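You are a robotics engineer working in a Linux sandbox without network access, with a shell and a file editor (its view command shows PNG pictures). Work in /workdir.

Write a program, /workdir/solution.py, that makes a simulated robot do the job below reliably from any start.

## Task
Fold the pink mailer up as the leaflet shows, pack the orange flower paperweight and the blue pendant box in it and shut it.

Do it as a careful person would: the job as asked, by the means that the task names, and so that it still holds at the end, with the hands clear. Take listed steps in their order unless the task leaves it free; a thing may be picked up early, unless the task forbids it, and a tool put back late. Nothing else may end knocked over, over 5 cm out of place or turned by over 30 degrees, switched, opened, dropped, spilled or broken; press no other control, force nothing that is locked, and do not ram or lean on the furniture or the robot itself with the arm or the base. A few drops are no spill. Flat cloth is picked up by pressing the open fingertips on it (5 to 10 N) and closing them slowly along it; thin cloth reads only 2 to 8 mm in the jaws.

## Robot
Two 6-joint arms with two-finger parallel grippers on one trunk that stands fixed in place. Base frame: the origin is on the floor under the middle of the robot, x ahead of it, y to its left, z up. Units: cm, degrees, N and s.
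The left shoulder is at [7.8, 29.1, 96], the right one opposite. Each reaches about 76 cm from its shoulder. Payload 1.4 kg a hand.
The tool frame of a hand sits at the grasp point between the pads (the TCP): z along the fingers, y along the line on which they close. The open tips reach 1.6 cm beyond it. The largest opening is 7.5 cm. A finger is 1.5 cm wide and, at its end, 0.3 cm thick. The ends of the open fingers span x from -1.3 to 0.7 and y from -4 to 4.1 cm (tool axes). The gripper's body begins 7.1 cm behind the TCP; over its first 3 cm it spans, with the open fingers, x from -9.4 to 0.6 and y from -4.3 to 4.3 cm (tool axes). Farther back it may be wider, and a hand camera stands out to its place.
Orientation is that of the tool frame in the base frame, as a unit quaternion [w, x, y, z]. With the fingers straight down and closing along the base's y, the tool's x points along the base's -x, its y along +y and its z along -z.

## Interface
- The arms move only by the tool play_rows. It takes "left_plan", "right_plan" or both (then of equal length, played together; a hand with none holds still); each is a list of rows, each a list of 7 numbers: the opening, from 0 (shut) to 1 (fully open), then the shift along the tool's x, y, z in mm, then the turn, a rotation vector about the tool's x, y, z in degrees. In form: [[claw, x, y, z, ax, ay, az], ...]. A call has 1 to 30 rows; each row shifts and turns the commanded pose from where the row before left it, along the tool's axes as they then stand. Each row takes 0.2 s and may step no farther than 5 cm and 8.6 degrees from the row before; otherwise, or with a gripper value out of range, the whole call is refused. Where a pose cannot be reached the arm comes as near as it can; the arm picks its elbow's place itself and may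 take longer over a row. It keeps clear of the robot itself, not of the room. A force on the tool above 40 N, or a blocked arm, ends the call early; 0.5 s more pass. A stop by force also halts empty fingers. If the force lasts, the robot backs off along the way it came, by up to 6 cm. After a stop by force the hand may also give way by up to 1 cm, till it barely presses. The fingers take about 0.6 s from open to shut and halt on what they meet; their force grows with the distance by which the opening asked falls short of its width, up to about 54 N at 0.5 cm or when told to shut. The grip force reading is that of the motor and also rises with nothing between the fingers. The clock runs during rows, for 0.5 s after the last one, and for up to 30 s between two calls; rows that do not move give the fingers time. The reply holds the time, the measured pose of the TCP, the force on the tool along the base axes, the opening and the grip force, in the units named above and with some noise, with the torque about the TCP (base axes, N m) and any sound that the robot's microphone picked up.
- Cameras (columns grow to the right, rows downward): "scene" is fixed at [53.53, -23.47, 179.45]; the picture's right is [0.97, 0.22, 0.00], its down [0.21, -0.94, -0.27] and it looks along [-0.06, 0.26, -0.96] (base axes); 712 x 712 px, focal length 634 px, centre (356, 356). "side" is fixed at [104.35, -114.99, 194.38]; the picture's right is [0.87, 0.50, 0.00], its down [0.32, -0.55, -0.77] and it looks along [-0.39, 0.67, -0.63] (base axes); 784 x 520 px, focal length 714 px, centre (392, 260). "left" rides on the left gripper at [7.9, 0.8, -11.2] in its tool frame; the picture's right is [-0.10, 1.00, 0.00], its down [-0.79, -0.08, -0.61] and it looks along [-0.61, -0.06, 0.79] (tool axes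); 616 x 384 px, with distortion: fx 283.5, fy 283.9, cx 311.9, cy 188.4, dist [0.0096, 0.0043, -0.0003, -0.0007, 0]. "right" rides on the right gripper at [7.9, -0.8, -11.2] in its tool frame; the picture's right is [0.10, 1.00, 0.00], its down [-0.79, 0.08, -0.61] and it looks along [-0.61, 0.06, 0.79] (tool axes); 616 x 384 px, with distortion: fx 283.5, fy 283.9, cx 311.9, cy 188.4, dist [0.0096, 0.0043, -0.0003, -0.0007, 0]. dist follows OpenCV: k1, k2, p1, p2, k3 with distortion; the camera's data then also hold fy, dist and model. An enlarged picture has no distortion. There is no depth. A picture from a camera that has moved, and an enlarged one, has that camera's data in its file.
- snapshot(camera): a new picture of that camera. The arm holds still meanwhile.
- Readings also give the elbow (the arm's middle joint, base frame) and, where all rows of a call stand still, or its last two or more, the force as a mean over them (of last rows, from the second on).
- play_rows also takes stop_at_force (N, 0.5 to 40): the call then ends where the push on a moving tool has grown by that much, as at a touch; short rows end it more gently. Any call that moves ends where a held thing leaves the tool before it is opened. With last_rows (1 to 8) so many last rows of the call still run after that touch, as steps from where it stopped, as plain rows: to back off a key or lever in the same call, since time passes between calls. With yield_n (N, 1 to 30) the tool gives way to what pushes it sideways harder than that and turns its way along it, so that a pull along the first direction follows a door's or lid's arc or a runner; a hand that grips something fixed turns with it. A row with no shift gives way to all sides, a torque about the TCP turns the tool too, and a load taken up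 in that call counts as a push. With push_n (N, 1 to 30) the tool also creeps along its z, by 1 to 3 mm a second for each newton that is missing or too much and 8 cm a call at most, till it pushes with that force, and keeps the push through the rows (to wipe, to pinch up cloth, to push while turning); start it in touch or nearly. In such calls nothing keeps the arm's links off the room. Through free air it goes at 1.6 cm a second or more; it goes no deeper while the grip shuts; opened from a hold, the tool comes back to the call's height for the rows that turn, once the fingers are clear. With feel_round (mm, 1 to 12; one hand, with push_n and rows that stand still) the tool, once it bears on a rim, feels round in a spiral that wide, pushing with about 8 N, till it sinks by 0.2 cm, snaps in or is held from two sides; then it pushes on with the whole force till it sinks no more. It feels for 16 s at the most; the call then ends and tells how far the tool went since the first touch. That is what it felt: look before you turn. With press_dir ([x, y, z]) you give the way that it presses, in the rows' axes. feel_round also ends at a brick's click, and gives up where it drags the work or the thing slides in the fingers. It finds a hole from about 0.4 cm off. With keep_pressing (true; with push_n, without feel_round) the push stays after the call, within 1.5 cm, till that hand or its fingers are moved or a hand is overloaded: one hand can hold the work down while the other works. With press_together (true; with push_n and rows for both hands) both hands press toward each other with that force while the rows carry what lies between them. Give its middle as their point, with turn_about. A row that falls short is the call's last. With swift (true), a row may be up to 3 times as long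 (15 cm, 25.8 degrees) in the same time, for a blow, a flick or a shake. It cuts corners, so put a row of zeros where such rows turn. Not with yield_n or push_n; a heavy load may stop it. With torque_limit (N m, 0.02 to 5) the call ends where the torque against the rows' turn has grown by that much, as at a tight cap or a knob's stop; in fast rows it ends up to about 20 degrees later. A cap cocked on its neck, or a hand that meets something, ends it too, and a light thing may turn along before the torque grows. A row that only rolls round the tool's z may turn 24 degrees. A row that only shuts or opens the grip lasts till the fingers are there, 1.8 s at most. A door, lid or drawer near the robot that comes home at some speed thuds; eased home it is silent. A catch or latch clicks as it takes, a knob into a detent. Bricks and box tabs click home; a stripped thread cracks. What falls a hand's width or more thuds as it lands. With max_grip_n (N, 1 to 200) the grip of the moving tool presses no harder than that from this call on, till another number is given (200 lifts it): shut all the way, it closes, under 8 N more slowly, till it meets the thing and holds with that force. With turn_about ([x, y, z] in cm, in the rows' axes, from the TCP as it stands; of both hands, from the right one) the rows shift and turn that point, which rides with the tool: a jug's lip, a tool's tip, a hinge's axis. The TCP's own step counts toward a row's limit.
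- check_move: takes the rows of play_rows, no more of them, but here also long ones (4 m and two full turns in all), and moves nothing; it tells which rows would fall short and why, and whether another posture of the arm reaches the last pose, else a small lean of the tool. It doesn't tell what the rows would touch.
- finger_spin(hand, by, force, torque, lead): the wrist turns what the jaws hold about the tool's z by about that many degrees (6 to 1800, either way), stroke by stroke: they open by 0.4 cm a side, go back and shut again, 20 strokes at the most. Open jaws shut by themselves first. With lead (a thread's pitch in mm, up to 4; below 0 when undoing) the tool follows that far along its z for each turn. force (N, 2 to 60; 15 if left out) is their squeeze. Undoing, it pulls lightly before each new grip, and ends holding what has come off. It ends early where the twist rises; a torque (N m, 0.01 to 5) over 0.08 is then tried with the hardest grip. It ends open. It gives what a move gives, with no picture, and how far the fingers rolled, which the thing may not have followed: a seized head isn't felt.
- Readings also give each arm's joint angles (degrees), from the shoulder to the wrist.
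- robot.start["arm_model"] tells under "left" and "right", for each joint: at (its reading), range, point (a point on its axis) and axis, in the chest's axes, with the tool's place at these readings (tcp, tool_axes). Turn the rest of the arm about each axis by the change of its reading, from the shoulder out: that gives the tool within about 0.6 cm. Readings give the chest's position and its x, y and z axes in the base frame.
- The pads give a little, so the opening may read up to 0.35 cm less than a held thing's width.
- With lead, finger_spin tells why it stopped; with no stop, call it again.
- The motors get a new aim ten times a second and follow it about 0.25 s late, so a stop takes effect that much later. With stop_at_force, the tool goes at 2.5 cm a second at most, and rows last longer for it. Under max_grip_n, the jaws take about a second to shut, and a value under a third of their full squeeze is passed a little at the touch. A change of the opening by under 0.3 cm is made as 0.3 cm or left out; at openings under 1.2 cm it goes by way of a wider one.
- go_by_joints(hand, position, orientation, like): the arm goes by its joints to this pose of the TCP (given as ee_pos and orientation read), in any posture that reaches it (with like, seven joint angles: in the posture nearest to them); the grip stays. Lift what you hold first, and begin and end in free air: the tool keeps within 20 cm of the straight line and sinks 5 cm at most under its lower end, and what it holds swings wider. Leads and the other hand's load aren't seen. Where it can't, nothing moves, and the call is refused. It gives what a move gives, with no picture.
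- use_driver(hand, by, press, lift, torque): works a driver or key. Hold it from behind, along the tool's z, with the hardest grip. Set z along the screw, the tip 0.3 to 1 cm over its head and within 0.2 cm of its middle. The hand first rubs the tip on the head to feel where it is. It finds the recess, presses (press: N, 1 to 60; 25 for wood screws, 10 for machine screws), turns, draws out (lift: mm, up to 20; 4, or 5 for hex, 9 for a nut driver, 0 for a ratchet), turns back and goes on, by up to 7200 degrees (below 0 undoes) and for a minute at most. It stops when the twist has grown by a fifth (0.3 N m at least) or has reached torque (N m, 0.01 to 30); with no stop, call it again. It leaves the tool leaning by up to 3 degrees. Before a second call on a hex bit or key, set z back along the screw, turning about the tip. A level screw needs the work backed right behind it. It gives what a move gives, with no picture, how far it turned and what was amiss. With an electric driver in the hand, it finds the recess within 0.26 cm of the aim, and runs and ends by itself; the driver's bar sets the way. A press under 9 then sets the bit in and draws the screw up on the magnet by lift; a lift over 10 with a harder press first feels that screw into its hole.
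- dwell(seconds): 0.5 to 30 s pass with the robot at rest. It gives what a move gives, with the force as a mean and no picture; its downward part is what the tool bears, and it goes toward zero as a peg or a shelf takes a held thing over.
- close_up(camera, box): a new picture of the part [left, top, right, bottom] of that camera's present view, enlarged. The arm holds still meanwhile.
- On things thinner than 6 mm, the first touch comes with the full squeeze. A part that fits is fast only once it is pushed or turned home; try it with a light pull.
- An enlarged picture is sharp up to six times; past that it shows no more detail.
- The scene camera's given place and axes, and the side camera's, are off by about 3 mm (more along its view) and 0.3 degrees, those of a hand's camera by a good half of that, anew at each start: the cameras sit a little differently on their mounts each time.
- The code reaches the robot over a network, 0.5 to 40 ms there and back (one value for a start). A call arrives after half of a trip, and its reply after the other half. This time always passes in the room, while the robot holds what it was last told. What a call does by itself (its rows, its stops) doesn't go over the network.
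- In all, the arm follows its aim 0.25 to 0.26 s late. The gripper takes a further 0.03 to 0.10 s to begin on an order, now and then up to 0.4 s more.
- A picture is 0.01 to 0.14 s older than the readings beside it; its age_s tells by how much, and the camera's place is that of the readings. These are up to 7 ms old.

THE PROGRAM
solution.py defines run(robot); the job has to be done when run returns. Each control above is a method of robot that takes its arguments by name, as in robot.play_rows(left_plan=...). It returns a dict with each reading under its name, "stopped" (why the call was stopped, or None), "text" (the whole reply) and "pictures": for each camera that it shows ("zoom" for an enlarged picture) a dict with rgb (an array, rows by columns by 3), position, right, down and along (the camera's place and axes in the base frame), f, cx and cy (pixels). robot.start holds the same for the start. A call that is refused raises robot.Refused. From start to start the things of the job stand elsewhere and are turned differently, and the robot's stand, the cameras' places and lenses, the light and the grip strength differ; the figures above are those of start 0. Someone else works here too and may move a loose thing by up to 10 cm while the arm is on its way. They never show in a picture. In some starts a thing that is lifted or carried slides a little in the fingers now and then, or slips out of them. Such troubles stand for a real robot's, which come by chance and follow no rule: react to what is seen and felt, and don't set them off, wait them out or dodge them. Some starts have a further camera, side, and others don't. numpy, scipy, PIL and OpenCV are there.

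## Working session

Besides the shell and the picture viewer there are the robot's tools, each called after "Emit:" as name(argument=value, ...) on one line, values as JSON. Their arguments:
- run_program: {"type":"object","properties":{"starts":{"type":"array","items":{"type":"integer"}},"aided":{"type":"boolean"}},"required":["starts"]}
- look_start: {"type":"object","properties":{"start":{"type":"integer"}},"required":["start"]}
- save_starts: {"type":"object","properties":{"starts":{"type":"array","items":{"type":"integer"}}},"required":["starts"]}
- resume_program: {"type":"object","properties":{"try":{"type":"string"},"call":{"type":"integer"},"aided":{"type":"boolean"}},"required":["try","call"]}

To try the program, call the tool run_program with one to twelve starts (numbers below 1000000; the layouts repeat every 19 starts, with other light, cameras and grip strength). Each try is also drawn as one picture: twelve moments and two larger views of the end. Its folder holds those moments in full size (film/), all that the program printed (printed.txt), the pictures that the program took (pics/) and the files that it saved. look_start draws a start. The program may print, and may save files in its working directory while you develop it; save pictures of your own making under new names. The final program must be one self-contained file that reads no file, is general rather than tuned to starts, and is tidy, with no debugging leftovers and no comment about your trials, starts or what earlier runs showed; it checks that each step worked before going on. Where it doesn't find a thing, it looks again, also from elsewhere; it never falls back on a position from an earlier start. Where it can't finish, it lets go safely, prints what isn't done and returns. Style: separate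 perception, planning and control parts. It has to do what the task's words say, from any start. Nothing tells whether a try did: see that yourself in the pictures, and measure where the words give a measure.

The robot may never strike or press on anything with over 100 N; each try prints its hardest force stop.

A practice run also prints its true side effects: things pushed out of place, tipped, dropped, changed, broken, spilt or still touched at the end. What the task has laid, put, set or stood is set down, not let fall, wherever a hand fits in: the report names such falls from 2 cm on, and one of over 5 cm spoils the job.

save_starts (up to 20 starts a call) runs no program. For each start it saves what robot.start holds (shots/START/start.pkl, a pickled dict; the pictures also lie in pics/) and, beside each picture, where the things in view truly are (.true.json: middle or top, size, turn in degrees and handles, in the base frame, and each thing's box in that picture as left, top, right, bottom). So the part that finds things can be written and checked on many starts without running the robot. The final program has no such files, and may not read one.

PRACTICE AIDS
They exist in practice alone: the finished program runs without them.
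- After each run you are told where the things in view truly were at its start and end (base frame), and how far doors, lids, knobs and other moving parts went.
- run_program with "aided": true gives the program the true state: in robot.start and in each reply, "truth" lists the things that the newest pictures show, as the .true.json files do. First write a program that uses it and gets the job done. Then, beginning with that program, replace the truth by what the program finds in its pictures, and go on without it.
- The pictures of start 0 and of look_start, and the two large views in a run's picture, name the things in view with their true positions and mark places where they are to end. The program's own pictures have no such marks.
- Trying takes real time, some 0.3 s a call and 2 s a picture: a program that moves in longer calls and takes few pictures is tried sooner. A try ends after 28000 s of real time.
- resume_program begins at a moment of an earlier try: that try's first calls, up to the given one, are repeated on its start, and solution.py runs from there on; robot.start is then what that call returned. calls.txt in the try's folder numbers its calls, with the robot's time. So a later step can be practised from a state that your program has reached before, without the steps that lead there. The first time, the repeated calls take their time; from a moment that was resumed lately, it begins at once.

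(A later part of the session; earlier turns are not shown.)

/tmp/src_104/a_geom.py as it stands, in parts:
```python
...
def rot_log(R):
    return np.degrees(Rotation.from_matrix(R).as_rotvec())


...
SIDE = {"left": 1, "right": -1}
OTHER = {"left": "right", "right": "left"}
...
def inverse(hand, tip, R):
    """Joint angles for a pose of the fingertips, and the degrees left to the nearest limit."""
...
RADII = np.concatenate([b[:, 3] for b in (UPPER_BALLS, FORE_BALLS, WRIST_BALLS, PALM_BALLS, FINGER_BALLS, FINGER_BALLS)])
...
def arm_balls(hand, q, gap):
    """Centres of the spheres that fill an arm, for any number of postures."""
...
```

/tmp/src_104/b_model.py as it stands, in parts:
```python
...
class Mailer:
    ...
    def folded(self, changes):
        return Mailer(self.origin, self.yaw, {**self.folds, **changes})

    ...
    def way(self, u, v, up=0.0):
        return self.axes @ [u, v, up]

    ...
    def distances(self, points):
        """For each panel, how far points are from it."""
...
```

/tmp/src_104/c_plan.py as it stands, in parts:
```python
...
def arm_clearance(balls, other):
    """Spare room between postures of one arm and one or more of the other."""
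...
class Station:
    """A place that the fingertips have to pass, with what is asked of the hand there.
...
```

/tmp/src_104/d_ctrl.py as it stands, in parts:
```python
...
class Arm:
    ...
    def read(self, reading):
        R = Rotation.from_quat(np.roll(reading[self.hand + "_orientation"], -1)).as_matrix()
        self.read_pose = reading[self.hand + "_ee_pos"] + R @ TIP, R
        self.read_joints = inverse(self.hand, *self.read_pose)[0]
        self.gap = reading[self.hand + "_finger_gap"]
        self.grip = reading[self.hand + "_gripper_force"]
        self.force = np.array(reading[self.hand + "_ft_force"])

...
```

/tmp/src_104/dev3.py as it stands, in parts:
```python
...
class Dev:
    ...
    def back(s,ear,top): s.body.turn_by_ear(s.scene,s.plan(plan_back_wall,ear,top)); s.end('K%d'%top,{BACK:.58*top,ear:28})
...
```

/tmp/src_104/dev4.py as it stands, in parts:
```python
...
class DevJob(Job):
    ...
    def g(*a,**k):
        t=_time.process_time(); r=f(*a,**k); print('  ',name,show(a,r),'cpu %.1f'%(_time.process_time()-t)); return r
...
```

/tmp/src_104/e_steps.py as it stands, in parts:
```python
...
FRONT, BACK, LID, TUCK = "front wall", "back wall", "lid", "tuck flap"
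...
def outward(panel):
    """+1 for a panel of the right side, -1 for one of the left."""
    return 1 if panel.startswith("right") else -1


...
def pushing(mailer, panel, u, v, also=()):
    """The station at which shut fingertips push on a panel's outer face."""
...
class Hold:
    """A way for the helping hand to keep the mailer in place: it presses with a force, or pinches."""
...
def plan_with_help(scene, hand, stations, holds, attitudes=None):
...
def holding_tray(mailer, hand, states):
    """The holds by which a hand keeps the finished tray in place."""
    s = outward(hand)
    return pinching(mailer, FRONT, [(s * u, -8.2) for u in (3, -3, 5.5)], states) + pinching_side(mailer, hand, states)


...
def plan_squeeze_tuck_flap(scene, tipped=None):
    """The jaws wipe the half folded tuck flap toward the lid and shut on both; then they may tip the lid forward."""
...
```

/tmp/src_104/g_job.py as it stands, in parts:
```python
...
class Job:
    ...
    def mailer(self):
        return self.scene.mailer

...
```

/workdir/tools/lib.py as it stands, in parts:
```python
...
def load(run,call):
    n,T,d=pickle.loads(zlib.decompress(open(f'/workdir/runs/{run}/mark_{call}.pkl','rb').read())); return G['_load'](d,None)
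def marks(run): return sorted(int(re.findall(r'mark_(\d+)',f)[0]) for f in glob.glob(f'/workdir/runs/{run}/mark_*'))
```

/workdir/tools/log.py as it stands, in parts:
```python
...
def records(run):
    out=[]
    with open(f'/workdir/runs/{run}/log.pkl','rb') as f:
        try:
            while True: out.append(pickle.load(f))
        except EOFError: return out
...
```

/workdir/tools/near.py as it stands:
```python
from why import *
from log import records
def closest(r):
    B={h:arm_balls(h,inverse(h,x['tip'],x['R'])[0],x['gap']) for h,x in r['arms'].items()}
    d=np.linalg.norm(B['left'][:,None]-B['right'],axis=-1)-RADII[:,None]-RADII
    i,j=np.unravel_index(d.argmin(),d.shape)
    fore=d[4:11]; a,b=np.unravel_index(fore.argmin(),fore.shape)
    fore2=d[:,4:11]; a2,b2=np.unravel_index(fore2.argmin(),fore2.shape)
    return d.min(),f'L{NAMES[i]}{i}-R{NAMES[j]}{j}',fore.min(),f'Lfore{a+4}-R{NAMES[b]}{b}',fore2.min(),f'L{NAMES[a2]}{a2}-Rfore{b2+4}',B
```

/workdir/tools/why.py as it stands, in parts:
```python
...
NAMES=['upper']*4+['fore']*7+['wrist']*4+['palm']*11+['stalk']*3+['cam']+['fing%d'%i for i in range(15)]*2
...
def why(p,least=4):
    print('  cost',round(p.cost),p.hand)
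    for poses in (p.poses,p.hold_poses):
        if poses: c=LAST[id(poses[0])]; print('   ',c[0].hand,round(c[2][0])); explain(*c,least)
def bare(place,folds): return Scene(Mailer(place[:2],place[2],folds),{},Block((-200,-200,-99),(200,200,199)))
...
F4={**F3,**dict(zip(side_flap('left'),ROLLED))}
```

```bash
cd /workdir && ./py 300 <<'EOF'
from near import *
import glob
for run in sorted(glob.glob('runs/104_start*')):
    run=run[5:]
    R=records(run); ms=marks(run)
    for r in R:
        if r['chain'][-2:]==['turn_pinched','work'] and 'turn_flap' in r['chain'] and r['arms']['right']['tip'][2]>74+14.9 and r['n']>690:
            job=load(run,max(m for m in ms if m<=r['n']))
            m=job.mailer
            if m.folds['right lid wing']<75: continue
            c=closest(r); B=c[6]
            out=[]
            for tf in (0,45,90):
                D=m.folded({TUCK:tf}).distances(B['left'])
                k=min(D,key=lambda k:(D[k]-RADII)[4:30].min()); g=(D[k]-RADII)[4:30]
                out.append(f'{tf}:{k}:{NAMES[4+g.argmin()]}{4+g.argmin()}={g.min():.1f}')
            q=inverse('left',r['arms']['left']['tip'],r['arms']['left']['R'])[0]
            print(run[-2:],r['n'],round(c[0],1),c[1],out,np.round(q),np.round((r['arms']['left']['tip']-m.origin)@m.axes,1),'LEANT' if any('leant' in t for t in r['text']) else '')
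            break
EOF
sed -n 1,96p src/b_model.py | head -60
```

```text
88 732 9.1 Lpalm17-Rfing030 ['0:left lid wing:palm18=1.5', '45:left lid wing:palm18=1.5', '90:tuck flap:palm17=1.1'] [ 28.  23. 159. -50. 120.  24.] [-8.6  0.9  2.9] 
89 763 3.9 Lpalm19-Rfing030 ['0:tuck flap:wrist13=0.8', '45:tuck flap:wrist13=-0.1', '90:left lid wing:palm25=0.8'] [ 25.  31. 112.  32.  82. -55.] [-5.6 -4.7  2.9] LEANT
91 734 9.2 Lpalm17-Rfing030 ['0:left lid wing:palm18=1.6', '45:left lid wing:palm18=1.6', '90:tuck flap:palm17=1.3'] [ 23.  24. 154. -49. 114.  19.] [-8.5  0.7  2.9] 
92 770 8.7 Lpalm17-Rfing030 ['0:left lid wing:palm18=1.2', '45:left lid wing:palm18=1.2', '90:tuck flap:palm17=0.8'] [ 22.  25. 155. -51. 113.  17.] [-8.3  1.1  3.1] 
93 727 2.0 Lpalm19-Rfing434 ['0:tuck flap:wrist13=0.9', '45:tuck flap:wrist13=0.0', '90:tuck flap:palm19=0.8'] [ 27.  33. 108.  34.  81. -52.] [-3.  -5.2  3. ] LEANT
94 758 5.9 Lcam29-Rfing449 ['0:left lid wing:palm23=0.7', '45:left lid wing:palm23=0.7', '90:left lid wing:palm23=0.7'] [  8.  26. 128.  21.  70. 105.] [-2.7 -4.8  3.3] 
95 727 8.9 Lpalm17-Rfing030 ['0:left lid wing:palm18=1.2', '45:left lid wing:palm18=1.2', '90:tuck flap:palm17=0.8'] [ 22.  23. 156. -50. 114.  19.] [-8.5  1.   3.3] 
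97 732 3.8 Lpalm19-Rfing030 ['0:tuck flap:wrist13=0.8', '45:tuck flap:wrist13=0.1', '90:tuck flap:palm19=0.7'] [ 25.  30. 113.  32.  82. -55.] [-5.4 -5.   3.1] LEANT
98 702 8.9 Lpalm17-Rfing030 ['0:left inner wall:palm24=1.3', '45:left inner wall:palm24=1.3', '90:tuck flap:palm17=1.1'] [ 25.  27. 148. -44. 118.  22.] [-8.3  0.7  2.8] 
99 843 3.2 Lcam29-Rfing752 ['0:left lid wing:palm20=0.7', '45:tuck flap:wrist13=0.7', '90:left lid wing:palm20=0.7'] [-14.  19. 135.  28.  81.  86.] [-3. -5.  3.] 


# ============================================================================ the mailer

TABLE = 74.0
CARD = 0.3  # thickness
HALF_DEPTH, EAR_U, WALL_U, TOP_U, INNER_U, WING_U = 5.15, 8.49, 8.83, 14.12, 14.81, 7.7
LID_V, TUCK_V = 10.46, 20.42


def blank_panels():
    """name: (parent, point on the crease, way out from it, outline); u to the right, v to the lid."""

    def both(half):
        return half + [(-u, v) for u, v in half[::-1]]

    ear = [(8.5, 5.5), (12.83, 5.5), (13.22, 5.92), (13.22, 8.67), (10.8, 10.07), (8.5, 10.25)]
    front = both([(0.3, -9.35), (0.78, -9.64), (1.07, -10.37), (8.5, -10.37), (8.5, -5.15)])
    tuck = both([(7.24, 20.42), (7.24, 22.86), (7.07, 23.7), (6.6, 24.42), (5.88, 24.89), (5.04, 25.06)])
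    panels = {
        "base": (None, (0, 0), (0, 0), both([(8.83, -5.15), (8.83, 5.15)])),
        "front wall": ("base", (0, -HALF_DEPTH), (0, -1), front),
        "back wall": ("base", (0, HALF_DEPTH), (0, 1), both([(8.5, 5.15), (8.5, 10.46)])),
        "lid": ("back wall", (0, LID_V), (0, 1), both([(7.74, 10.46), (7.74, 20.42)])),
        "tuck flap": ("lid", (0, TUCK_V), (0, 1), tuck),
    }
    for side, s in (("right", 1), ("left", -1)):
        for name, parent, crease, outline in (
            ("front ear", "front wall", EAR_U, [(u, -v) for u, v in ear[::-1]]),
            ("back ear", "back wall", EAR_U, ear),
            ("outer wall", "base", WALL_U, [(8.83, -5.15), (9.4, -5.28), (14.12, -5.28), (14.12, 5.28), (9.4, 5.28), (8.83, 5.15)]),
            ("wall top", side + " outer wall", TOP_U, [(14.12, -4.9), (14.81, -4.87), (14.81, 4.87), (14.12, 4.9)]),
            ("inner wall", side + " wall top", INNER_U, [(14.81, -4.87), (19.88, -4.56), (19.88, 4.56), (14.81, 4.87)]),
            ("lid wing", "lid", WING_U, [(7.74, 10.7), (8.5, 10.85), (9.15, 11.2), (9.85, 11.8), (10.6, 12.6), (12.08, 14.96), (12.08, 18.2), (7.74, 19.75)]),
        ):
            panels[f"{side} {name}"] = (parent, (s * crease, 0), (s, 0), [(s * u, v) for u, v in outline[::s]])
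    flat = lambda points: np.pad(np.array(points, float), [(0, 0)] * (np.ndim(points) - 1) + [(0, 1)])
    return {name: (parent, flat(at), flat(way), flat(outline)) for name, (parent, at, way, outline) in panels.items()}


PANELS = blank_panels()
PANEL_SIDES = {name: ConvexHull(panel[3][:, :2]).equations for name, panel in PANELS.items()}


class Mailer:
    """Where the mailer lies and how far each crease is folded."""

    def __init__(self, xy, yaw, folds=()):
        self.origin, self.yaw = np.array([xy[0], xy[1], TABLE]), yaw
        self.axes = turn(Z, yaw)
        self.folds = {name: 0.0 for name in PANELS}
        self.folds.update(folds)

    def folded(self, changes):
        return Mailer(self.origin, self.yaw, {**self.folds, **changes})

    @property
    def place(self):
        return np.r_[self.origin[:2], self.yaw]
```

```bash
cd /workdir; python3 tools/log.py 104_start98 745 792 | cut -c1-200; echo; python3 tools/log.py 104_start96 687 743 | cut -c1-200; cat src/dev4.py
```

```text
745 approach>travel
747 shut_lid>trim |L 0.4,-2.6,15.5 lag -0.4,0.0,-0.0 ld 0,0,0 f -0,1,1 g 7.50/0
748 shut_lid>trim |L -0.1,-2.4,15.4 lag 0.1,-0.2,0.0 ld 0,0,0 f -5,-8,-1 g 7.50/0
749 shut_lid |L 0.2,-2.4,10.6 lag -0.2,-0.1,-0.2 ld 0,0,0 f -0,-1,-3 g 7.50/0
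750 steer>work |L 0.3,-3.3,9.1 lag -0.3,-0.3,0.3 ld 0,0,-2 f -5,-7,-1 g 7.50/0
751 steer>work |L 0.2,-3.4,9.1 lag -0.2,-0.1,0.3 ld -0,-0,-1 f -5,-8,-0 g 7.50/0
752 steer>work |L -0.1,-3.3,9.5 lag 0.1,0.7,-0.0 ld -1,-1,-0 f 4,9,1 g 5.51/0
753 steer>work |L -0.2,-3.1,9.5 lag 0.2,0.5,-0.1 ld -0,0,-1 f 5,9,-0 g 5.52/1
754 steer>work |L -0.1,-2.5,9.4 lag 0.1,0.4,-0.0 ld -0,1,-2 f 5,9,-1 g 4.54/0
755 steer>work |L -0.1,-2.3,9.4 lag 0.1,0.2,0.0 ld -0,1,-2 f 5,9,-1 g 4.25/1
756 steer>work |L -0.1,-1.5,9.1 lag 0.1,-0.1,0.2 ld -0,1,-2 f -2,-1,-4 g 3.33/2
757 steer>work |L -0.2,-2.2,7.4 lag 0.2,-0.1,0.5 ld -0,1,-3 f -4,-6,-1 g 3.31/1
758 steer>work |L -0.1,-2.3,7.4 lag 0.1,-0.1,0.5 ld -0,1,-2 f -2,-4,0 g 3.31/1
759 steer>work |L -0.1,-2.5,6.3 lag 0.1,-0.4,0.0 ld -0,0,-2 f -3,-6,-0 g 3.62/1
760 steer>work |L -0.1,-2.6,6.3 lag 0.1,-0.3,0.0 ld -0,-0,-2 f -4,-7,0 g 3.62/0
761 steer>work |L 0.1,-3.0,6.5 lag -0.1,-0.6,-0.4 ld -0,-1,-1 f 5,5,-1 g 4.63/1
762 steer>work |L 0.1,-3.2,6.4 lag -0.1,-0.3,-0.3 ld 0,-1,-2 f 3,4,-3 g 4.63/1
763 steer>work |L 0.1,-3.2,6.3 lag -0.1,-0.4,-0.8 ld 0,-1,-3 f 4,5,-6 g 4.63/0
764 steer>work |L 0.1,-3.3,6.2 lag -0.1,-0.3,-0.7 ld 0,-1,-5 f 3,6,-7 g 4.63/0
765 steer>work |L 0.1,-3.3,6.2 lag -0.1,-0.3,-0.7 ld 0,-1,-6 f 1,1,-9 g 4.63/0
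766 steer>work |L 0.2,-3.4,6.1 lag -0.2,-0.3,-0.6 ld 0,-1,-7 f -0,0,-11 g 4.63/1
767 shut_lid>work |L 0.1,-3.3,5.8 lag -0.1,-0.3,-0.3 ld 0,0,-18 f -1,1,-22 g 4.60/0
768 shut_lid>wait
769 shut_lid>work |L 0.1,-4.6,9.5 lag -0.1,-0.4,0.1 ld 0,0,0 f 1,-0,3 g 7.41/0
770 rest>travel
777 approach>travel
779 squeeze_flap>trim |L 0.2,-7.2,14.4 lag -0.2,0.3,0.2 ld 0,0,0 f -7,-1,1 g 5.51/0
780 squeeze_flap>trim |L 0.1,-6.9,14.5 lag -0.1,0.0,0.2 ld 0,0,0 f -7,-1,1 g 5.51/0
781 squeeze_flap>work |L 0.0,-0.6,7.8 lag -0.0,-0.3,-0.0 ld 0,2,-2 f 6,6,-3 g 3.61/0
782 steer>work |L 0.0,-0.5,7.8 lag -0.0,-0.3,-0.0 ld 0,2,-2 f 6,4,-4 g 3.61/0
783 squeeze_flap>work |L -0.3,-1.9,5.0 lag 0.3,0.7,1.6 ld 0,0,-3 f -1,0,-4 g 3.61/0
784 squeeze_flap>wait
785 squeeze_flap>work |L 0.2,-6.3,10.6 lag -0.2,0.2,0.2 ld 0,0,0 f -5,-3,3 g 6.50/0
786 rest>travel

688 approach>travel
690 squeeze_flap>trim |L 0.4,7.7,20.4 lag -0.4,-0.2,-0.1 ld 0,0,0 f -2,-6,-2 g 5.47/0
691 squeeze_flap>trim |L -0.0,7.2,19.7 lag 0.0,0.3,0.6 ld 0,0,0 f -4,-8,-3 g 5.47/0
692 squeeze_flap>work |L -0.3,3.1,11.0 lag 0.3,0.7,0.4 ld -0,-0,-3 f -1,-7,-3 g 3.50/2
693 steer>work |L -0.3,3.1,11.0 lag 0.3,0.7,0.4 ld -0,-0,-3 f -0,-7,-2 g 3.49/1
694 steer>work |L -0.3,3.3,11.0 lag 0.3,0.6,0.4 ld 0,0,-3 f 0,-0,-1 g 3.49/2
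695 steer>work |L -0.1,3.7,11.1 lag 0.1,0.2,0.4 ld 0,1,-2 f -1,-4,-0 g 3.49/1
696 squeeze_flap>work |L -0.0,3.6,11.1 lag 0.0,0.1,0.4 ld -0,-0,-2 f -2,-9,-2 g 3.51/2
697 squeeze_flap>wait
698 squeeze_flap>work |L -0.1,3.4,17.0 lag 0.1,-0.0,0.4 ld 0,0,0 f -0,1,4 g 6.51/0
699 rest>travel
703 approach>travel
705 squeeze_flap>trim |L 0.3,5.1,20.2 lag -0.3,0.1,0.2 ld 0,0,0 f -5,-6,-3 g 5.50/0
706 squeeze_flap>trim |L -0.1,5.3,20.2 lag 0.1,-0.1,0.2 ld 0,0,0 f -4,-5,-2 g 5.50/0
707 squeeze_flap>work |L -0.5,2.9,10.8 lag 0.5,0.5,0.6 ld -0,0,-3 f -3,-7,-2 g 3.58/2
708 steer>work |L -0.4,2.9,10.7 lag 0.4,0.6,0.6 ld -0,0,-3 f -4,-8,-2 g 3.58/1
709 steer>work |L -0.4,3.0,10.7 lag 0.4,0.5,0.7 ld 0,0,-2 f 0,-4,-1 g 3.58/2
710 steer>work |L -0.1,3.3,10.8 lag 0.1,0.2,0.6 ld 0,0,-1 f 0,-3,2 g 3.58/1
711 steer>work |L 0.1,3.5,10.9 lag -0.1,-0.0,0.4 ld 0,0,0 f -1,-4,4 g 3.59/2
712 squeeze_flap>work |L -0.5,-1.3,6.0 lag 0.5,0.4,0.7 ld 0,0,-3 f 1,-1,-6 g 3.34/2
713 squeeze_flap>wait
714 squeeze_flap>work |L 0.1,-3.8,13.6 lag -0.1,-0.2,-0.1 ld 0,0,0 f 1,-2,5 g 6.54/0
715 rest>travel
719 approach>travel
721 shut_lid>trim |L 0.6,-1.4,15.9 lag -0.6,-0.4,0.0 ld 0,0,0 f 2,2,3 g 7.50/0
722 shut_lid>trim |L -0.0,-1.6,15.8 lag 0.0,-0.2,0.1 ld 0,0,0 f -5,-5,-1 g 7.50/0
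723 shut_lid |L -0.1,-1.8,11.0 lag 0.1,0.1,-0.1 ld 0,0,0 f 0,0,-3 g 7.50/0
724 steer>work |L -0.1,-3.2,9.2 lag 0.1,-0.2,0.3 ld 0,0,-2 f -4,-6,-2 g 7.50/0
725 steer>work |L -0.1,-3.4,9.2 lag 0.1,-0.0,0.3 ld 0,-0,-1 f -2,-5,1 g 7.50/0
726 steer>work |L -0.0,-3.0,9.6 lag 0.0,0.5,-0.1 ld 0,-0,-0 f 4,7,-1 g 5.53/1
727 steer>work |L -0.0,-2.9,9.6 lag 0.0,0.4,-0.1 ld 0,0,-1 f 5,8,-2 g 5.53/0
728 steer>work |L -0.0,-2.2,9.5 lag 0.0,0.3,-0.1 ld 0,0,-2 f 4,6,-3 g 4.16/1
729 steer>work |L -0.0,-2.2,9.5 lag 0.0,0.3,-0.0 ld 0,1,-2 f 4,7,-2 g 4.15/0
730 steer>work |L -0.0,-1.3,9.5 lag 0.0,-0.2,-0.2 ld -0,1,-3 f -1,0,-5 g 3.20/2
731 steer>work |L -0.1,-1.9,7.8 lag 0.1,-0.3,0.2 ld 0,1,-4 f -4,-5,-2 g 3.29/4
732 steer>work |L -0.0,-1.9,7.7 lag 0.0,-0.3,0.2 ld 0,0,-3 f -4,-5,-1 g 3.30/4
733 steer>work |L 0.0,-2.4,6.3 lag -0.0,-0.4,0.1 ld 0,-0,-3 f -3,-5,-1 g 3.66/3
734 steer>work |L -0.0,-2.5,6.3 lag 0.0,-0.2,0.2 ld 0,-1,-3 f -3,-6,-2 g 3.66/3
735 steer>work |L -0.1,-3.3,6.2 lag 0.1,-0.2,0.0 ld 0,-1,-2 f 4,4,-3 g 4.56/1
736 steer>work |L -0.0,-3.4,5.7 lag 0.0,-0.1,-0.0 ld 1,-1,-3 f 4,4,-3 g 4.56/0
737 shut_lid>work |L 0.0,-3.4,5.0 lag -0.0,-0.1,0.6 ld 0,0,-18 f -4,-2,-19 g 4.55/0
738 shut_lid>wait
739 shut_lid>work |L -0.2,-4.8,9.4 lag 0.2,-0.1,0.2 ld 0,0,0 f 0,0,3 g 7.35/0
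740 rest>travel

import time as _time
def mark(job,name):
    r=job.hands.robot
    open(f'mark_{r.n}.pkl','wb').write(zlib.compress(pickle.dumps((r.n,r.T,_dump(job))))); print('MARK',r.n,name,'stage',job.at,'t',r.t,'real %.0f'%(_time.time()-T0))
T0=_time.time()
class Enough(Exception): pass
class DevJob(Job):
    def look(s,doubtful=()):
        t0=_time.process_time(); s.guess=(s.mailer,list(doubtful)); Job.look(s,doubtful); m=s.mailer; T=s.hands.robot.T
        print('LOOK',m.place,short(m.folds),'cpu %.1f'%(_time.process_time()-t0))
        if 'pink mailer' in T:
            t=true_mailer(s.hands.robot); print('TRUE',t.place,short(t.folds),'| err',m.place-t.place,short({k:m.folds[k]-v for k,v in t.folds.items() if abs(m.folds[k]-v)>3}))
        mark(s,'')
        s.looks=getattr(s,'looks',0)+1
        if s.looks>=LOOKS: raise Enough
    def get_ready(s):
        Job.get_ready(s)
        if TOUCH: touch_test(s)
    def make_room(s,planner,fav,e=False):
        p=Job.make_room(s,planner,fav,e); print('  plan',p.hand,round(p.cost)); return p
    def move_mailer(s,goal): print('  move to',goal); Job.move_mailer(s,goal)
    def attempt(s,step,e=False): print('STEP',step.name,'call',s.hands.robot.n); Job.attempt(s,step,e)
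def spy(cls,name,show):
    f=getattr(cls,name) if not isinstance(cls,dict) else cls[name]
    def g(*a,**k):
        t=_time.process_time(); r=f(*a,**k); print('  ',name,show(a,r),'cpu %.1f'%(_time.process_time()-t)); return r
    cls.__setitem__(name,g) if isinstance(cls,dict) else setattr(cls,name,g)
spy(Eyes,'calibrate',lambda a,r:np.round(np.median(r),2))
spy(globals(),'plan_move',lambda a,r:(r.end,r.hand,round(r.cost,1),[(p[1].tip-a[0].mailer.origin)@a[0].mailer.axes for p in(r.poses,r.hold_poses) if p]))
#lambda a,r:(a[1][-1],round(r.cost,1),[(p[1].tip-a[0].mailer.origin)@a[0].mailer.axes for p in(r.poses,r.hold_poses) if p]))
#lambda a,r:(a[1][-1],r.hand,round(r.cost,1)))
spy(globals(),'find_place',lambda a,r:r)
def _inp(self,mailer):
    view=self.view_of(mailer); seen=fit_place(view,mailer); print('   in_place',seen.place-mailer.place,'%.2f %d'%agreement(view,seen)); self.view_of=lambda m:view
    r=_inp0(self,mailer); del self.view_of; return r
_inp0=Eyes.in_place; Eyes.in_place=_inp
QUIET=True; TRACE=(); TOUCH=False
_note=Body.note
def _logged(s,reading):
    _note(s,reading); r=s.robot; n,kw=r.n,r.kw
    if not hasattr(r,'T'): return reading
    f=sys._getframe(1); chain=[]; m=None
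    while f:
        chain.append(f.f_code.co_name)
        if isinstance(f.f_locals.get('self'),Job) and f.f_locals['self'].scene: m=f.f_locals['self'].mailer
        f=f.f_back
    chain=[c for c in chain[::-1] if hasattr(Hands,c) and c not in('play','move')]
    true=None
    if set(chain)&set(TRACE) and 'travel' not in chain:
        s.eyes.as_given(TRACE_CAM,m.at(0,4,3),20 if TRACE_CAM=='scene' else 0) if TRACE_CAM in s.eyes.lenses else r.close_up(camera='side',box=side_box(r,m))
        if 'pink mailer' in r.T: t=true_mailer(r); true=(t.place,t.folds,r.T['pink mailer'].get('tilt'))
    rec=dict(n=n,t=r.t,kw=kw,chain=chain,place=m and m.place,true=true,text=[l[:160] for l in reading['text'].split('\n') if not l.startswith(('left_','right_','chest','time_s','left joints','right joints','stops so far'))],
        arms={h:dict(tip=a.tip,R=a.pose[1],aim=a.aim.tip,aimR=a.aim.R,load=a.aim.load,agap=a.aim.gap,gap=a.gap,grip=a.grip,force=a.force,q=a.read_joints) for h,a in s.arms.items()})
    with open('log.pkl','ab') as out: pickle.dump(rec,out)
    return reading
Body.note=_logged
TRACE_CAM='scene'
def side_box(r,m):
    p=SIDE_CAM; d=m.at(0,3,3)-p['position']; z=d@p['along']; u=np.array([p['cx']+p['f']*(d@p['right'])/z,p['cy']+p['f']*(d@p['down'])/z]); k=20*p['f']/z
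    return [int(x) for x in (*(u-k),*(u+k))]
LOOKS,UNTIL,FROM=999,99,None
def prepare(job): pass
def run(robot):
    global SIDE_CAM; SIDE_CAM=robot.start.get('pictures',{}).get('side')
    global STATE
    if STATES:
        now={t['name'].replace('pink mailer ',''):t for t in robot.start.get('truth',[])}
        def far(S):
            T=pickle.loads(zlib.decompress(base64.b64decode(S)))[1]
            return sum(np.abs(np.subtract(t.get('centre',0),T[k].get('centre',0))).sum()+abs(t.get('now',0)-T[k].get('now',0)) for k,t in now.items() if k in T)
        STATE=min(STATES,key=far)
    if STATE: job=restore(robot); job.looks=0
    else: job=DevJob(Counted(robot)); job.at=0
    if FROM is not None: job.at=FROM
    if SIDE_CAM is None: SIDE_CAM=getattr(job,'side_cam',None)
    if SIDE_CAM: job.side_cam={k:v for k,v in SIDE_CAM.items() if k!='rgb'}
    try:
        prepare(job)
        for k,(name,stage) in enumerate(job.stages()):
            if job.at<=k<=UNTIL: job.at=k; print('STAGE',name); stage()
    except Stuck as e: print('STUCK',e); job.hands.release(job.scene)
    except Enough: pass
    if not STATE and QUIET: print('\n'*40)
def touch_test(job):
    H=job.hands; m=job.mailer
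    for hand in SIDE:
        for lean in (0,35):
            p=m.at(0,8,CARD); lk=lambda R:((angle_between(-R[...,2],Z)-lean)/6)**2
            plan=plan_alone(job.scene,hand,[Station(on_face(p,Z,2.5),lk,touching=tuple(PANELS)),Station(on_face(p,Z),lk,touching=tuple(PANELS),steady=50)])
            if plan.cost>FAIR: continue
            H.travel(job.scene,hand,plan.poses[0]); a=H.arms[hand]; low=plan.poses[1]; H.move(hand,[low.but(.5*Z)]*2,step=.8); H.trim(hand); z=[]
            for f in (3,6): H.move(hand,[low.but(load=-f*Z)]*3,step=.4); z.append(a.tip[2]-low.tip[2])
            print('TOUCH',hand,angle_between(-low.R[:,2],Z).round(),np.array(z),(a.tip-low.tip)[:2]); H.move(hand,[low,plan.poses[0]])
        H.rest(job.scene)
```

```bash
cd /workdir && python3 tools/log.py 104_start92 781 877 | grep -v -E "travel|trim|wait" | cut -c1-200; echo; python3 tools/brief.py 104_start94 780 | cut -c1-400; python3 tools/log.py 104_start94 785 839 | grep -v -E "travel|trim|wait"| cut -c1-200
```

```text
786 squeeze_flap>work |L -0.4,3.1,10.9 lag 0.4,0.7,0.6 ld -0,-0,-3 f -1,-7,-3 g 3.63/2
787 steer>work |L -0.4,3.1,10.8 lag 0.4,0.6,0.6 ld -0,-0,-3 f -1,-7,-3 g 3.63/2
788 steer>work |L -0.3,3.4,10.8 lag 0.3,0.4,0.6 ld 0,0,-2 f -0,-6,-0 g 3.63/2
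789 steer>work |L -0.3,3.4,10.9 lag 0.3,0.4,0.6 ld 0,0,-1 f 1,-1,2 g 3.63/2
790 steer>work |L -0.1,3.7,11.0 lag 0.1,0.1,0.4 ld 0,0,-0 f 1,1,4 g 3.63/2
791 squeeze_flap>work |L -0.3,3.1,10.7 lag 0.3,0.6,0.8 ld -0,-0,-2 f 0,-5,-1 g 3.35/6
793 squeeze_flap>work |L -0.1,3.1,17.1 lag 0.1,0.1,0.4 ld 0,0,0 f -1,1,3 g 6.54/0
802 squeeze_flap>work |L -0.8,3.2,10.7 lag 0.8,0.5,0.7 ld 0,-0,-3 f -0,-0,0 g 3.60/1 stopped in row 22 (left hand): the held thing left the tool; the commanded pose is now the
803 squeeze_flap>work |L -0.7,3.2,10.7 lag 0.7,0.5,0.7 ld 0,-0,-3 f -1,-8,-2 g 3.60/2
804 steer>work |L -0.7,3.2,10.7 lag 0.7,0.5,0.7 ld 0,-0,-3 f -2,-8,-2 g 3.60/2
805 steer>work |L -0.3,3.3,10.8 lag 0.3,0.4,0.7 ld 1,0,-2 f -1,-5,2 g 3.60/2
806 steer>work |L -0.1,3.3,10.8 lag 0.1,0.4,0.6 ld 1,0,-1 f 1,2,4 g 3.60/2
807 steer>work |L 0.2,3.7,11.1 lag -0.2,-0.0,0.4 ld 1,0,1 f 0,0,3 g 3.60/2
808 squeeze_flap>work |L -0.4,2.9,10.6 lag 0.4,0.7,0.8 ld 0,-0,-2 f -1,-2,-1 g 3.63/1
810 squeeze_flap>work |L -0.2,2.9,17.2 lag 0.2,0.2,0.3 ld 0,0,0 f 1,1,5 g 6.48/0
811 rest>send_afresh
813 rest>send_afresh
821 squeeze_flap>work |L -0.7,3.1,10.7 lag 0.7,0.5,0.7 ld -0,-0,-3 f -1,-7,-2 g 3.63/2
822 steer>work |L -0.8,3.1,10.7 lag 0.8,0.6,0.8 ld -0,-0,-3 f -3,-7,-1 g 3.63/1
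823 steer>work |L -0.6,3.2,10.7 lag 0.6,0.4,0.7 ld 1,0,-2 f 0,-2,0 g 3.63/1
824 steer>work |L 0.0,3.5,10.8 lag -0.0,0.1,0.6 ld 1,0,-0 f -0,-1,4 g 3.63/2
825 steer>work |L 0.4,4.0,11.2 lag -0.4,-0.3,0.2 ld 1,0,1 f 1,-0,4 g 3.63/2
826 squeeze_flap>work |L -0.7,-1.3,6.2 lag 0.7,0.4,0.6 ld 0,0,-3 f -1,-1,-7 g 3.41/3
828 squeeze_flap>work |L 0.1,-3.9,13.7 lag -0.1,-0.1,-0.1 ld 0,0,0 f 1,-2,5 g 6.48/0
837 shut_lid |L -0.1,-1.7,11.1 lag 0.1,0.1,-0.1 ld 0,0,0 f -0,0,-3 g 7.47/0
838 steer>work |L -0.2,-3.2,9.3 lag 0.2,-0.2,0.2 ld 0,0,-2 f -3,-6,-2 g 7.50/0
839 steer>work |L -0.2,-3.2,9.3 lag 0.2,-0.2,0.2 ld 0,-0,-1 f -4,-7,0 g 7.50/1
840 steer>work |L 0.1,-2.9,9.6 lag -0.1,0.4,-0.1 ld 0,-1,-1 f 4,6,-1 g 5.52/0
841 steer>work |L 0.1,-2.8,9.6 lag -0.1,0.4,-0.1 ld 0,-0,-1 f 3,7,-1 g 5.52/1
842 steer>work |L 0.0,-2.3,9.5 lag -0.0,0.4,-0.1 ld 0,0,-2 f 3,7,-2 g 4.12/1
843 steer>work |L -0.0,-2.2,9.5 lag 0.0,0.2,-0.0 ld 0,1,-3 f 4,8,-3 g 4.15/1
844 steer>work |L 0.0,-1.6,9.4 lag -0.0,0.1,-0.1 ld -0,1,-3 f -1,1,-5 g 3.16/2
845 steer>work |L -0.1,-2.2,7.8 lag 0.1,-0.0,0.2 ld -0,1,-4 f -3,-5,-3 g 3.50/3
846 steer>work |L -0.1,-2.6,6.5 lag 0.1,-0.1,-0.0 ld -0,1,-5 f -4,-4,-3 g 3.53/5
847 steer>work |L -0.1,-2.7,6.1 lag 0.1,-0.7,0.1 ld 0,1,-5 f 3,5,-4 g 4.62/1
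848 steer>work |L -0.0,-2.8,6.1 lag 0.0,-0.6,0.1 ld 0,-0,-4 f 3,2,-2 g 4.65/1
849 steer>work |L 0.0,-3.1,5.6 lag -0.0,-0.5,-0.0 ld 1,-1,-5 f 3,5,-5 g 4.62/1
850 steer>work |L 0.1,-3.2,5.7 lag -0.1,-0.4,-0.0 ld 1,-1,-5 f 2,3,-3 g 4.65/1
851 steer>work |L 0.1,-3.2,5.7 lag -0.1,-0.3,-0.0 ld 1,-2,-5 f 3,2,-5 g 4.65/1
852 steer>work |L 0.1,-3.3,5.7 lag -0.1,-0.3,-0.0 ld 1,-2,-5 f 2,2,-6 g 4.65/1
853 shut_lid>work |L 0.1,-3.1,5.1 lag -0.1,-0.5,0.5 ld 0,0,-18 f -3,-1,-19 g 4.62/0
855 shut_lid>work |L -0.0,-4.6,9.6 lag 0.0,-0.3,0.1 ld 0,0,0 f -0,-0,4 g 7.44/0
864 shut_lid |L -0.2,-5.1,6.6 lag 0.2,0.2,-0.1 ld 0,0,0 f -0,0,-3 g 7.41/0
865 steer>work |L -0.2,-4.5,5.6 lag 0.2,1.0,0.5 ld 0,0,-5 f -2,-3,-2 g 5.08/0
866 steer>work |L -0.2,-3.9,5.6 lag 0.2,0.4,0.5 ld -0,1,-4 f -1,0,0 g 4.56/0
867 steer>work |L 0.3,-2.9,5.4 lag -0.3,-0.8,0.2 ld 0,1,-4 f 3,6,-2 g 4.56/0
868 steer>work |L 0.2,-3.0,5.4 lag -0.2,-0.7,0.2 ld -0,0,-3 f 3,5,-2 g 4.56/1
869 steer>work |L 0.2,-3.1,5.4 lag -0.2,-0.5,0.1 ld -0,-0,-3 f -0,1,-2 g 4.56/0
870 steer>work |L 0.1,-3.6,5.5 lag -0.1,-0.1,0.1 ld -0,-1,-2 f 1,0,-1 g 4.56/0
871 shut_lid>work |L -0.0,-3.9,5.2 lag 0.0,0.2,0.4 ld 0,0,-18 f -3,-0,-20 g 4.53/0
873 shut_lid>work |L 0.1,-4.8,9.5 lag -0.1,-0.1,0.1 ld 0,0,0 f 0,0,4 g 7.35/0

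tuck flap @769 [l1] => 42.1,13.0,-84 TF=81 ERR [0.48, 0.1, -0.38] RWT+8 #785
tip the lid @785 [l8] <795 ['stopped in row 28 (left hand): the held thing left the tool; the commanded pose is now the measured one'> <796 ['stopped in row 1 (left hand): the held thing left the tool; the commanded pose is now the measured one']> => 41.9,12.5,-85 L=32 ERR [0.58, 0.08, -0.62] RWT+8 #806
shut the lid @806 [l0] <818 ['stopped in row 2 (left hand): the held thing left the tool; the commanded pose is now the measured one']> => 40.6,12.4,-84 L=70 TF=103 ERR [0.52, 0.13, 0.0] TF-9 RFE+14 RWT+8 RLW-12 LFE+26 #839
shut the lid @839 [l0] => 41.7,12.8,-83 L=91 TF=88 ERR [0.55, 0.04, -0.38] RWT+8 RLW-19 LLW-23 #864
790 squeeze_flap>work |L -0.3,2.9,10.8 lag 0.3,0.5,0.6 ld 0,0,-3 f -2,-7,-3 g 3.51/1
791 steer>work |L -0.3,2.9,10.8 lag 0.3,0.5,0.6 ld 0,0,-3 f -3,-8,-2 g 3.51/2
792 steer>work |L -0.3,2.9,10.8 lag 0.3,0.5,0.6 ld 0,0,-2 f 1,-3,-0 g 3.51/1
793 steer>work |L -0.2,3.1,10.8 lag 0.2,0.3,0.6 ld 0,0,-1 f 1,-2,2 g 3.51/2
794 steer>work |L -0.1,3.2,10.8 lag 0.1,0.2,0.6 ld 0,0,0 f 1,1,5 g 3.51/1
795 squeeze_flap>work |L -0.4,-1.2,6.5 lag 0.4,0.2,0.2 ld 0,0,-3 f -0,-1,-2 g 3.51/3 stopped in row 28 (left hand): the held thing left the tool; the commanded pose is now the
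796 squeeze_flap>work |L -0.5,-1.2,6.5 lag 0.5,0.2,0.2 ld 0,0,-3 f 1,-0,-1 g 3.51/2 stopped in row 1 (left hand): the held thing left the tool; the commanded pose is now the 
797 squeeze_flap>work |L -0.3,-1.2,6.4 lag 0.3,0.2,0.3 ld 0,0,-3 f 5,2,-8 g 3.51/2
799 squeeze_flap>work |L -0.0,-4.2,13.3 lag 0.0,0.0,0.2 ld 0,0,0 f -2,-4,3 g 6.51/0
801 rest>send_afresh
803 rest>send_afresh
811 shut_lid |L -0.1,-2.1,11.0 lag 0.1,0.1,-0.2 ld 0,0,0 f -0,1,-3 g 7.49/0
812 steer>work |L -0.1,-3.2,9.2 lag 0.1,-0.4,0.3 ld 0,0,-2 f -4,-7,-2 g 7.49/0
813 steer>work |L -0.2,-3.3,9.2 lag 0.2,-0.3,0.2 ld 0,-0,-1 f -1,-5,-1 g 7.49/0
814 steer>work |L 0.1,-3.1,9.6 lag -0.1,0.5,-0.2 ld 0,-1,-1 f 4,6,-2 g 5.30/0
815 steer>work |L 0.2,-3.0,9.6 lag -0.2,0.3,-0.2 ld 0,-0,-1 f 3,7,-0 g 5.54/1
816 steer>work |L 0.2,-2.5,9.5 lag -0.2,0.4,-0.2 ld 0,0,-3 f 4,8,-3 g 4.41/1
817 steer>work |L 0.0,-1.7,9.3 lag -0.0,-0.3,0.0 ld -0,1,-3 f 3,6,-2 g 4.37/2
818 steer>work |L 0.1,-1.4,9.4 lag -0.1,-0.3,-0.2 ld -0,0,-3 f -1,0,-2 g 3.28/9 stopped in row 2 (left hand): the held thing left the tool; the commanded pose is now the 
819 steer>work |L 0.1,-1.3,9.4 lag -0.1,-0.3,-0.2 ld -0,0,-3 f -3,-2,-10 g 3.24/8
820 steer>work |L 0.1,-1.4,9.4 lag -0.1,-0.3,-0.2 ld -0,0,-3 f -2,1,-9 g 3.24/8
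821 steer>work |L 0.0,-2.0,8.4 lag -0.0,-0.3,-0.6 ld -0,-0,-5 f -2,-3,-6 g 3.24/8
822 steer>work |L 0.1,-2.0,8.4 lag -0.1,-0.3,-0.5 ld -0,-0,-6 f -1,-2,-8 g 3.24/8
823 steer>work |L -0.0,-2.5,7.3 lag 0.0,-0.4,-0.9 ld -0,-0,-8 f -2,-0,-11 g 3.59/12
824 steer>work |L -0.0,-2.4,7.2 lag 0.0,-0.5,-0.9 ld -0,0,-9 f -2,-0,-13 g 3.59/12
825 steer>work |L 0.3,-2.1,6.7 lag -0.3,-1.5,-0.6 ld 0,0,-9 f 3,6,-10 g 4.72/7
826 steer>work |L 0.2,-2.1,6.7 lag -0.2,-1.4,-0.6 ld 0,-1,-9 f 1,3,-11 g 4.72/7
827 steer>work |L 0.3,-1.5,7.2 lag -0.3,-2.1,-1.7 ld 0,-1,-9 f 2,5,-15 g 4.76/10
828 steer>work |L 0.2,-1.7,7.2 lag -0.2,-2.0,-1.7 ld 0,-2,-9 f 1,3,-17 g 4.76/10
829 steer>work |L 0.2,-1.9,7.3 lag -0.2,-1.7,-1.8 ld 0,-2,-9 f 1,4,-16 g 4.80/11
830 steer>work |L 0.2,-2.0,7.4 lag -0.2,-1.6,-1.8 ld 0,-2,-9 f 1,4,-18 g 4.80/11
831 shut_lid>work |L 0.2,-0.9,6.6 lag -0.2,-2.8,-1.0 ld 0,0,-18 f 0,1,-24 g 4.84/13
833 shut_lid>work |L -0.2,-4.9,9.3 lag 0.2,-0.1,0.3 ld 0,0,0 f 1,1,3 g 7.41/0
834 rest>send_afresh
836 rest>send_afresh
```

```bash
cd /workdir && cat > /tmp/back.py <<'EOF'
def backing(mailer, hand, states):
    out, holds = mailer.way(0, 1), []
    for u in (0, 2.5):
        stop = pushing(mailer, BACK, outward(hand) * u, 7.4)
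        stations = [Station(lambda R, stop=stop: stop.place(R) + 1.5 * out - 3 * R[..., 2], stop.liking)]
        stations += [Station(stop.place, stop.liking, 0, state, (BACK,), steady=30) for state in states]
        holds.append(Hold(stations, press=0))
    return holds
EOF
./py 500 <<'EOF'
from why import *
import why as W
exec(open('/tmp/back.py').read(),G); backing=G['backing']
_pa=G['plan_alone']
def with_back(scene,hand,stations,attitudes=None):
    return plan_with_help(scene,hand,stations,backing(scene.mailer,OTHER[hand],[scene.mailer]),attitudes)
def with_tray(scene,hand,stations,attitudes=None):
    return plan_with_help(scene,hand,stations,holding_tray(scene.mailer,OTHER[hand],[s.mailer for s in stations[1:6:2]]),attitudes)
F5={**F4,'left lid wing':90,'right lid wing':90}
for place in ((44,12,-80),(42,13,-84),(39.7,12.6,-82),(37.4,27,-80),(49,12,-78)):
    for name,folds,pl,hs in (('squeeze',{TUCK:45},lambda s:plan_squeeze_tuck_flap(s),(with_tray,with_back)),('tip',{TUCK:81},lambda s:plan_squeeze_tuck_flap(s,62),(with_back,)),('shut',{TUCK:81,LID:30},plan_shut,(with_back,))):
        sc=bare(place,{**F5,**folds}); out=[]
        for h in (_pa,*hs):
            G['plan_alone']=h; t=time.time(); p=pl(sc); out.append(f'{p.hand[0]}{p.cost:.0f}({time.time()-t:.0f}s)')
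            if place==(44,12,-80) and h is with_back: why(p); print(np.round(-p.hold_poses[1].R[:,2]@sc.mailer.axes,2), np.round(inverse(OTHER[p.hand],p.hold_poses[1].tip,p.hold_poses[1].R)[0]))
        print(place,name,out)
EOF
```

```text
  cost 105 left
    left 3
    right 101
    r0 like 3 reach/j5=0.7 right outer wall:fing8=1.0
    r1 like 3 lid:palm=-0.7 right lid wing:palm=-0.7
    r2 like 3 lid:palm=-0.7 right lid wing:palm=-0.7
[ 0.89 -0.16  0.44] [27. 77. 53.  7. 36. 39.]
(44, 12, -80) squeeze ['l3(0s)', 'l18(0s)', 'l105(0s)']
  cost 109 left
    left 7
    l10 like 1 front wall:fing5=0.4
    right 101
    r0 like 3 reach/j5=0.7 right outer wall:fing8=1.0
    r1 like 3 lid:palm=-0.7 right lid wing:palm=-0.7
    r2 like 3 lid:palm=-0.7 right lid wing:palm=-0.7
[ 0.89 -0.16  0.44] [27. 77. 53.  7. 36. 39.]
(44, 12, -80) tip ['l7(0s)', 'l109(1s)']
  cost 97 left
    left 0
    right 96
    r0 like 3 reach/j5=0.7 right outer wall:fing8=1.0
    r1 like 3 lid:fing8=-0.6 right inner wall:fing11=-0.6
    r2 like 3 lid:fing8=-0.6 right inner wall:fing11=-0.6
[ 0.89 -0.16  0.44] [27. 77. 53.  7. 36. 39.]
(44, 12, -80) shut ['l0(0s)', 'l97(0s)']
(42, 13, -84) squeeze ['l1(0s)', 'l18(0s)', 'l95(1s)']
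(42, 13, -84) tip ['l6(0s)', 'l100(1s)']
(42, 13, -84) shut ['l0(0s)', 'l90(1s)']
(39.7, 12.6, -82) squeeze ['l0(0s)', 'l18(0s)', 'l92(1s)']
(39.7, 12.6, -82) tip ['l5(0s)', 'l97(1s)']
(39.7, 12.6, -82) shut ['l0(0s)', 'r73(1s)']
(37.4, 27, -80) squeeze ['l1(0s)', 'l15(0s)', 'l120(0s)']
(37.4, 27, -80) tip ['l10(0s)', 'l130(0s)']
(37.4, 27, -80) shut ['l0(0s)', 'l111(0s)']
(49, 12, -78) squeeze ['l103(0s)', 'l115(0s)', 'l243(0s)']
(49, 12, -78) tip ['l12(0s)', 'l152(0s)']
(49, 12, -78) shut ['l0(0s)', 'l137(0s)']
```

```bash
cd /workdir && ./py 300 <<'EOF'
from near import *
import glob
for run in sorted(glob.glob('runs/104_start*')):
    run=run[5:]
    R=records(run); seq=[]; 
    for r in R:
        if r['chain'][-2:]==['roll_in','work']:
            c=closest(r); hand='right' if not seq or seq[-1][0]=='right' and r['n']-seq[-1][1]<4 else 'left'
            seq.append((hand,r['n'],c[0],any('click' in t for t in r['text']),r))
    for hand in SIDE:
        S=[s for s in seq if s[0]==hand]
        if not S: continue
        A=[np.linalg.norm(rot_log(S[0][4]['arms'][hand]['aimR'].T@s[4]['arms'][hand]['aimR'])) for s in S]
        print(run[-2:],hand,S[0][1],'range %.0f'%max(A),' '.join(f"{s[2]:.1f}{'*' if s[3] else ''}" for s in S))
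EOF
ls runs/104_start98/pics | grep -c side; ls runs/104_start98/pics | head -5
```

```text
88 left 562 range 14 1.1 0.9 5.0 0.9 4.9 1.1* 5.0
88 right 490 range 14 -0.1 -0.1 4.3 -0.0 4.4 0.0 -0.3 -0.2* 3.7 -0.1 3.6
89 left 567 range 14 1.1 1.1 5.7 1.4* 5.7
89 right 498 range 13 0.8 0.8 5.0 1.1 5.1 1.3 0.5 0.5 4.7 0.8* 4.7
91 left 568 range 14 1.5 1.4 5.9 1.7 5.9 1.7* 6.0
91 right 487 range 14 -0.4 -0.4 4.2 0.6* 4.3
92 left 573 range 14 1.2 1.2 5.8 1.6 5.5 1.7* 5.6
92 right 502 range 14 -1.1 -1.1 3.6 -0.5* 3.9
93 left 549 range 14 1.5 1.5 5.6 1.6 5.2 1.5* 5.4
93 right 469 range 14 -1.0 -1.0 3.4 -1.0 3.4 -0.7* 3.5
94 left 585 range 14 1.6 1.5 6.0 1.8* 6.1
94 right 520 range 13 1.4 1.2 5.3 1.7* 5.3
95 left 513 range 14 1.3 1.2 5.9 1.3 6.0 1.3 0.9 1.0 5.8 1.5* 5.9
95 right 442 range 10 2.1 2.1 5.2 2.4 5.1 2.4 1.2 1.1* 4.6 1.6 4.7
96 left 488 range 14 1.1 1.1 5.5* 1.6 5.7
96 right 422 range 14 -0.5 -0.5 4.2 0.4* 4.3
97 left 516 range 14 1.7 1.4 5.7 1.8* 5.8
97 right 453 range 14 -0.5 -0.5 4.0 0.3* 4.1
98 left 489 range 14 0.9 0.8 5.3 1.2* 5.4
98 right 423 range 13 -0.6 -0.6 3.5 -0.5 3.5 -0.2* 3.6
99 left 534 range 22 0.7 0.6 4.5 1.0 4.5 1.0* 4.6 1.4 1.4 5.6 1.5 5.6 1.5* 5.5
99 right 488 range 0 -0.0
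2
000_left.json
000_left.png
000_right.json
000_right.png
000_scene.json
```

```bash
cd /workdir && ./py 300 <<'EOF'
from near import *
import glob
for run in sorted(glob.glob('runs/104_start*')):
    run=run[5:]
    R=[r for r in records(run) if r['chain'][-2:]==['roll_in','work']][:2]
    r=R[1]; A=r['arms']
    B=lambda h,t,R,g:arm_balls(h,inverse(h,A[h][t],A[h][R])[0],A[h]['gap'])
    f=lambda a,b:round(float(arm_clearance(a,b))+1.3,1)
    print(run[-2:],r['n'],'meas/meas',f(B('right','tip','R',0),B('left','tip','R',0)),'aim/meas',f(B('right','aim','aimR',0),B('left','tip','R',0)),'aim/aim',f(B('right','aim','aimR',0),B('left','aim','aimR',0)),[t[:30] for t in r['text'] if 'leant' in t], np.round(r['place'],1))
EOF
grep -h "leant" runs/10[0-3]*/printed.txt runs/09[4-9]*/printed.txt | sort | uniq -c | sort -rn | head; grep -l "leant" runs/*/printed.txt | tail -20
```

```text
88 491 meas/meas -0.1 aim/meas -0.1 aim/aim -0.0 [] [ 40.5  13.8 -81.5]
89 499 meas/meas 0.8 aim/meas 0.6 aim/aim 0.5 [] [ 42.8  23.2 -80.8]
      1 TEXT 743 ['the left forearm leant on something, up to 6 N']
      1 TEXT 631 ['the right forearm leant on something, up to 5 N']
      1 TEXT 625 ['the right forearm leant on something, up to 4 N']
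runs/014_start8/printed.txt
runs/045_start9/printed.txt
runs/086_start7/printed.txt
runs/089_start48/printed.txt
runs/097_start65/printed.txt
runs/097_start69/printed.txt
runs/104_start89/printed.txt
runs/104_start93/printed.txt
runs/104_start97/printed.txtTraceback (most recent call last):
  File "/tmp/scr/py_25892.py", line 6, in <module>
    r=R[1]; A=r['arms']
      ~^^^
IndexError: list index out of range
```

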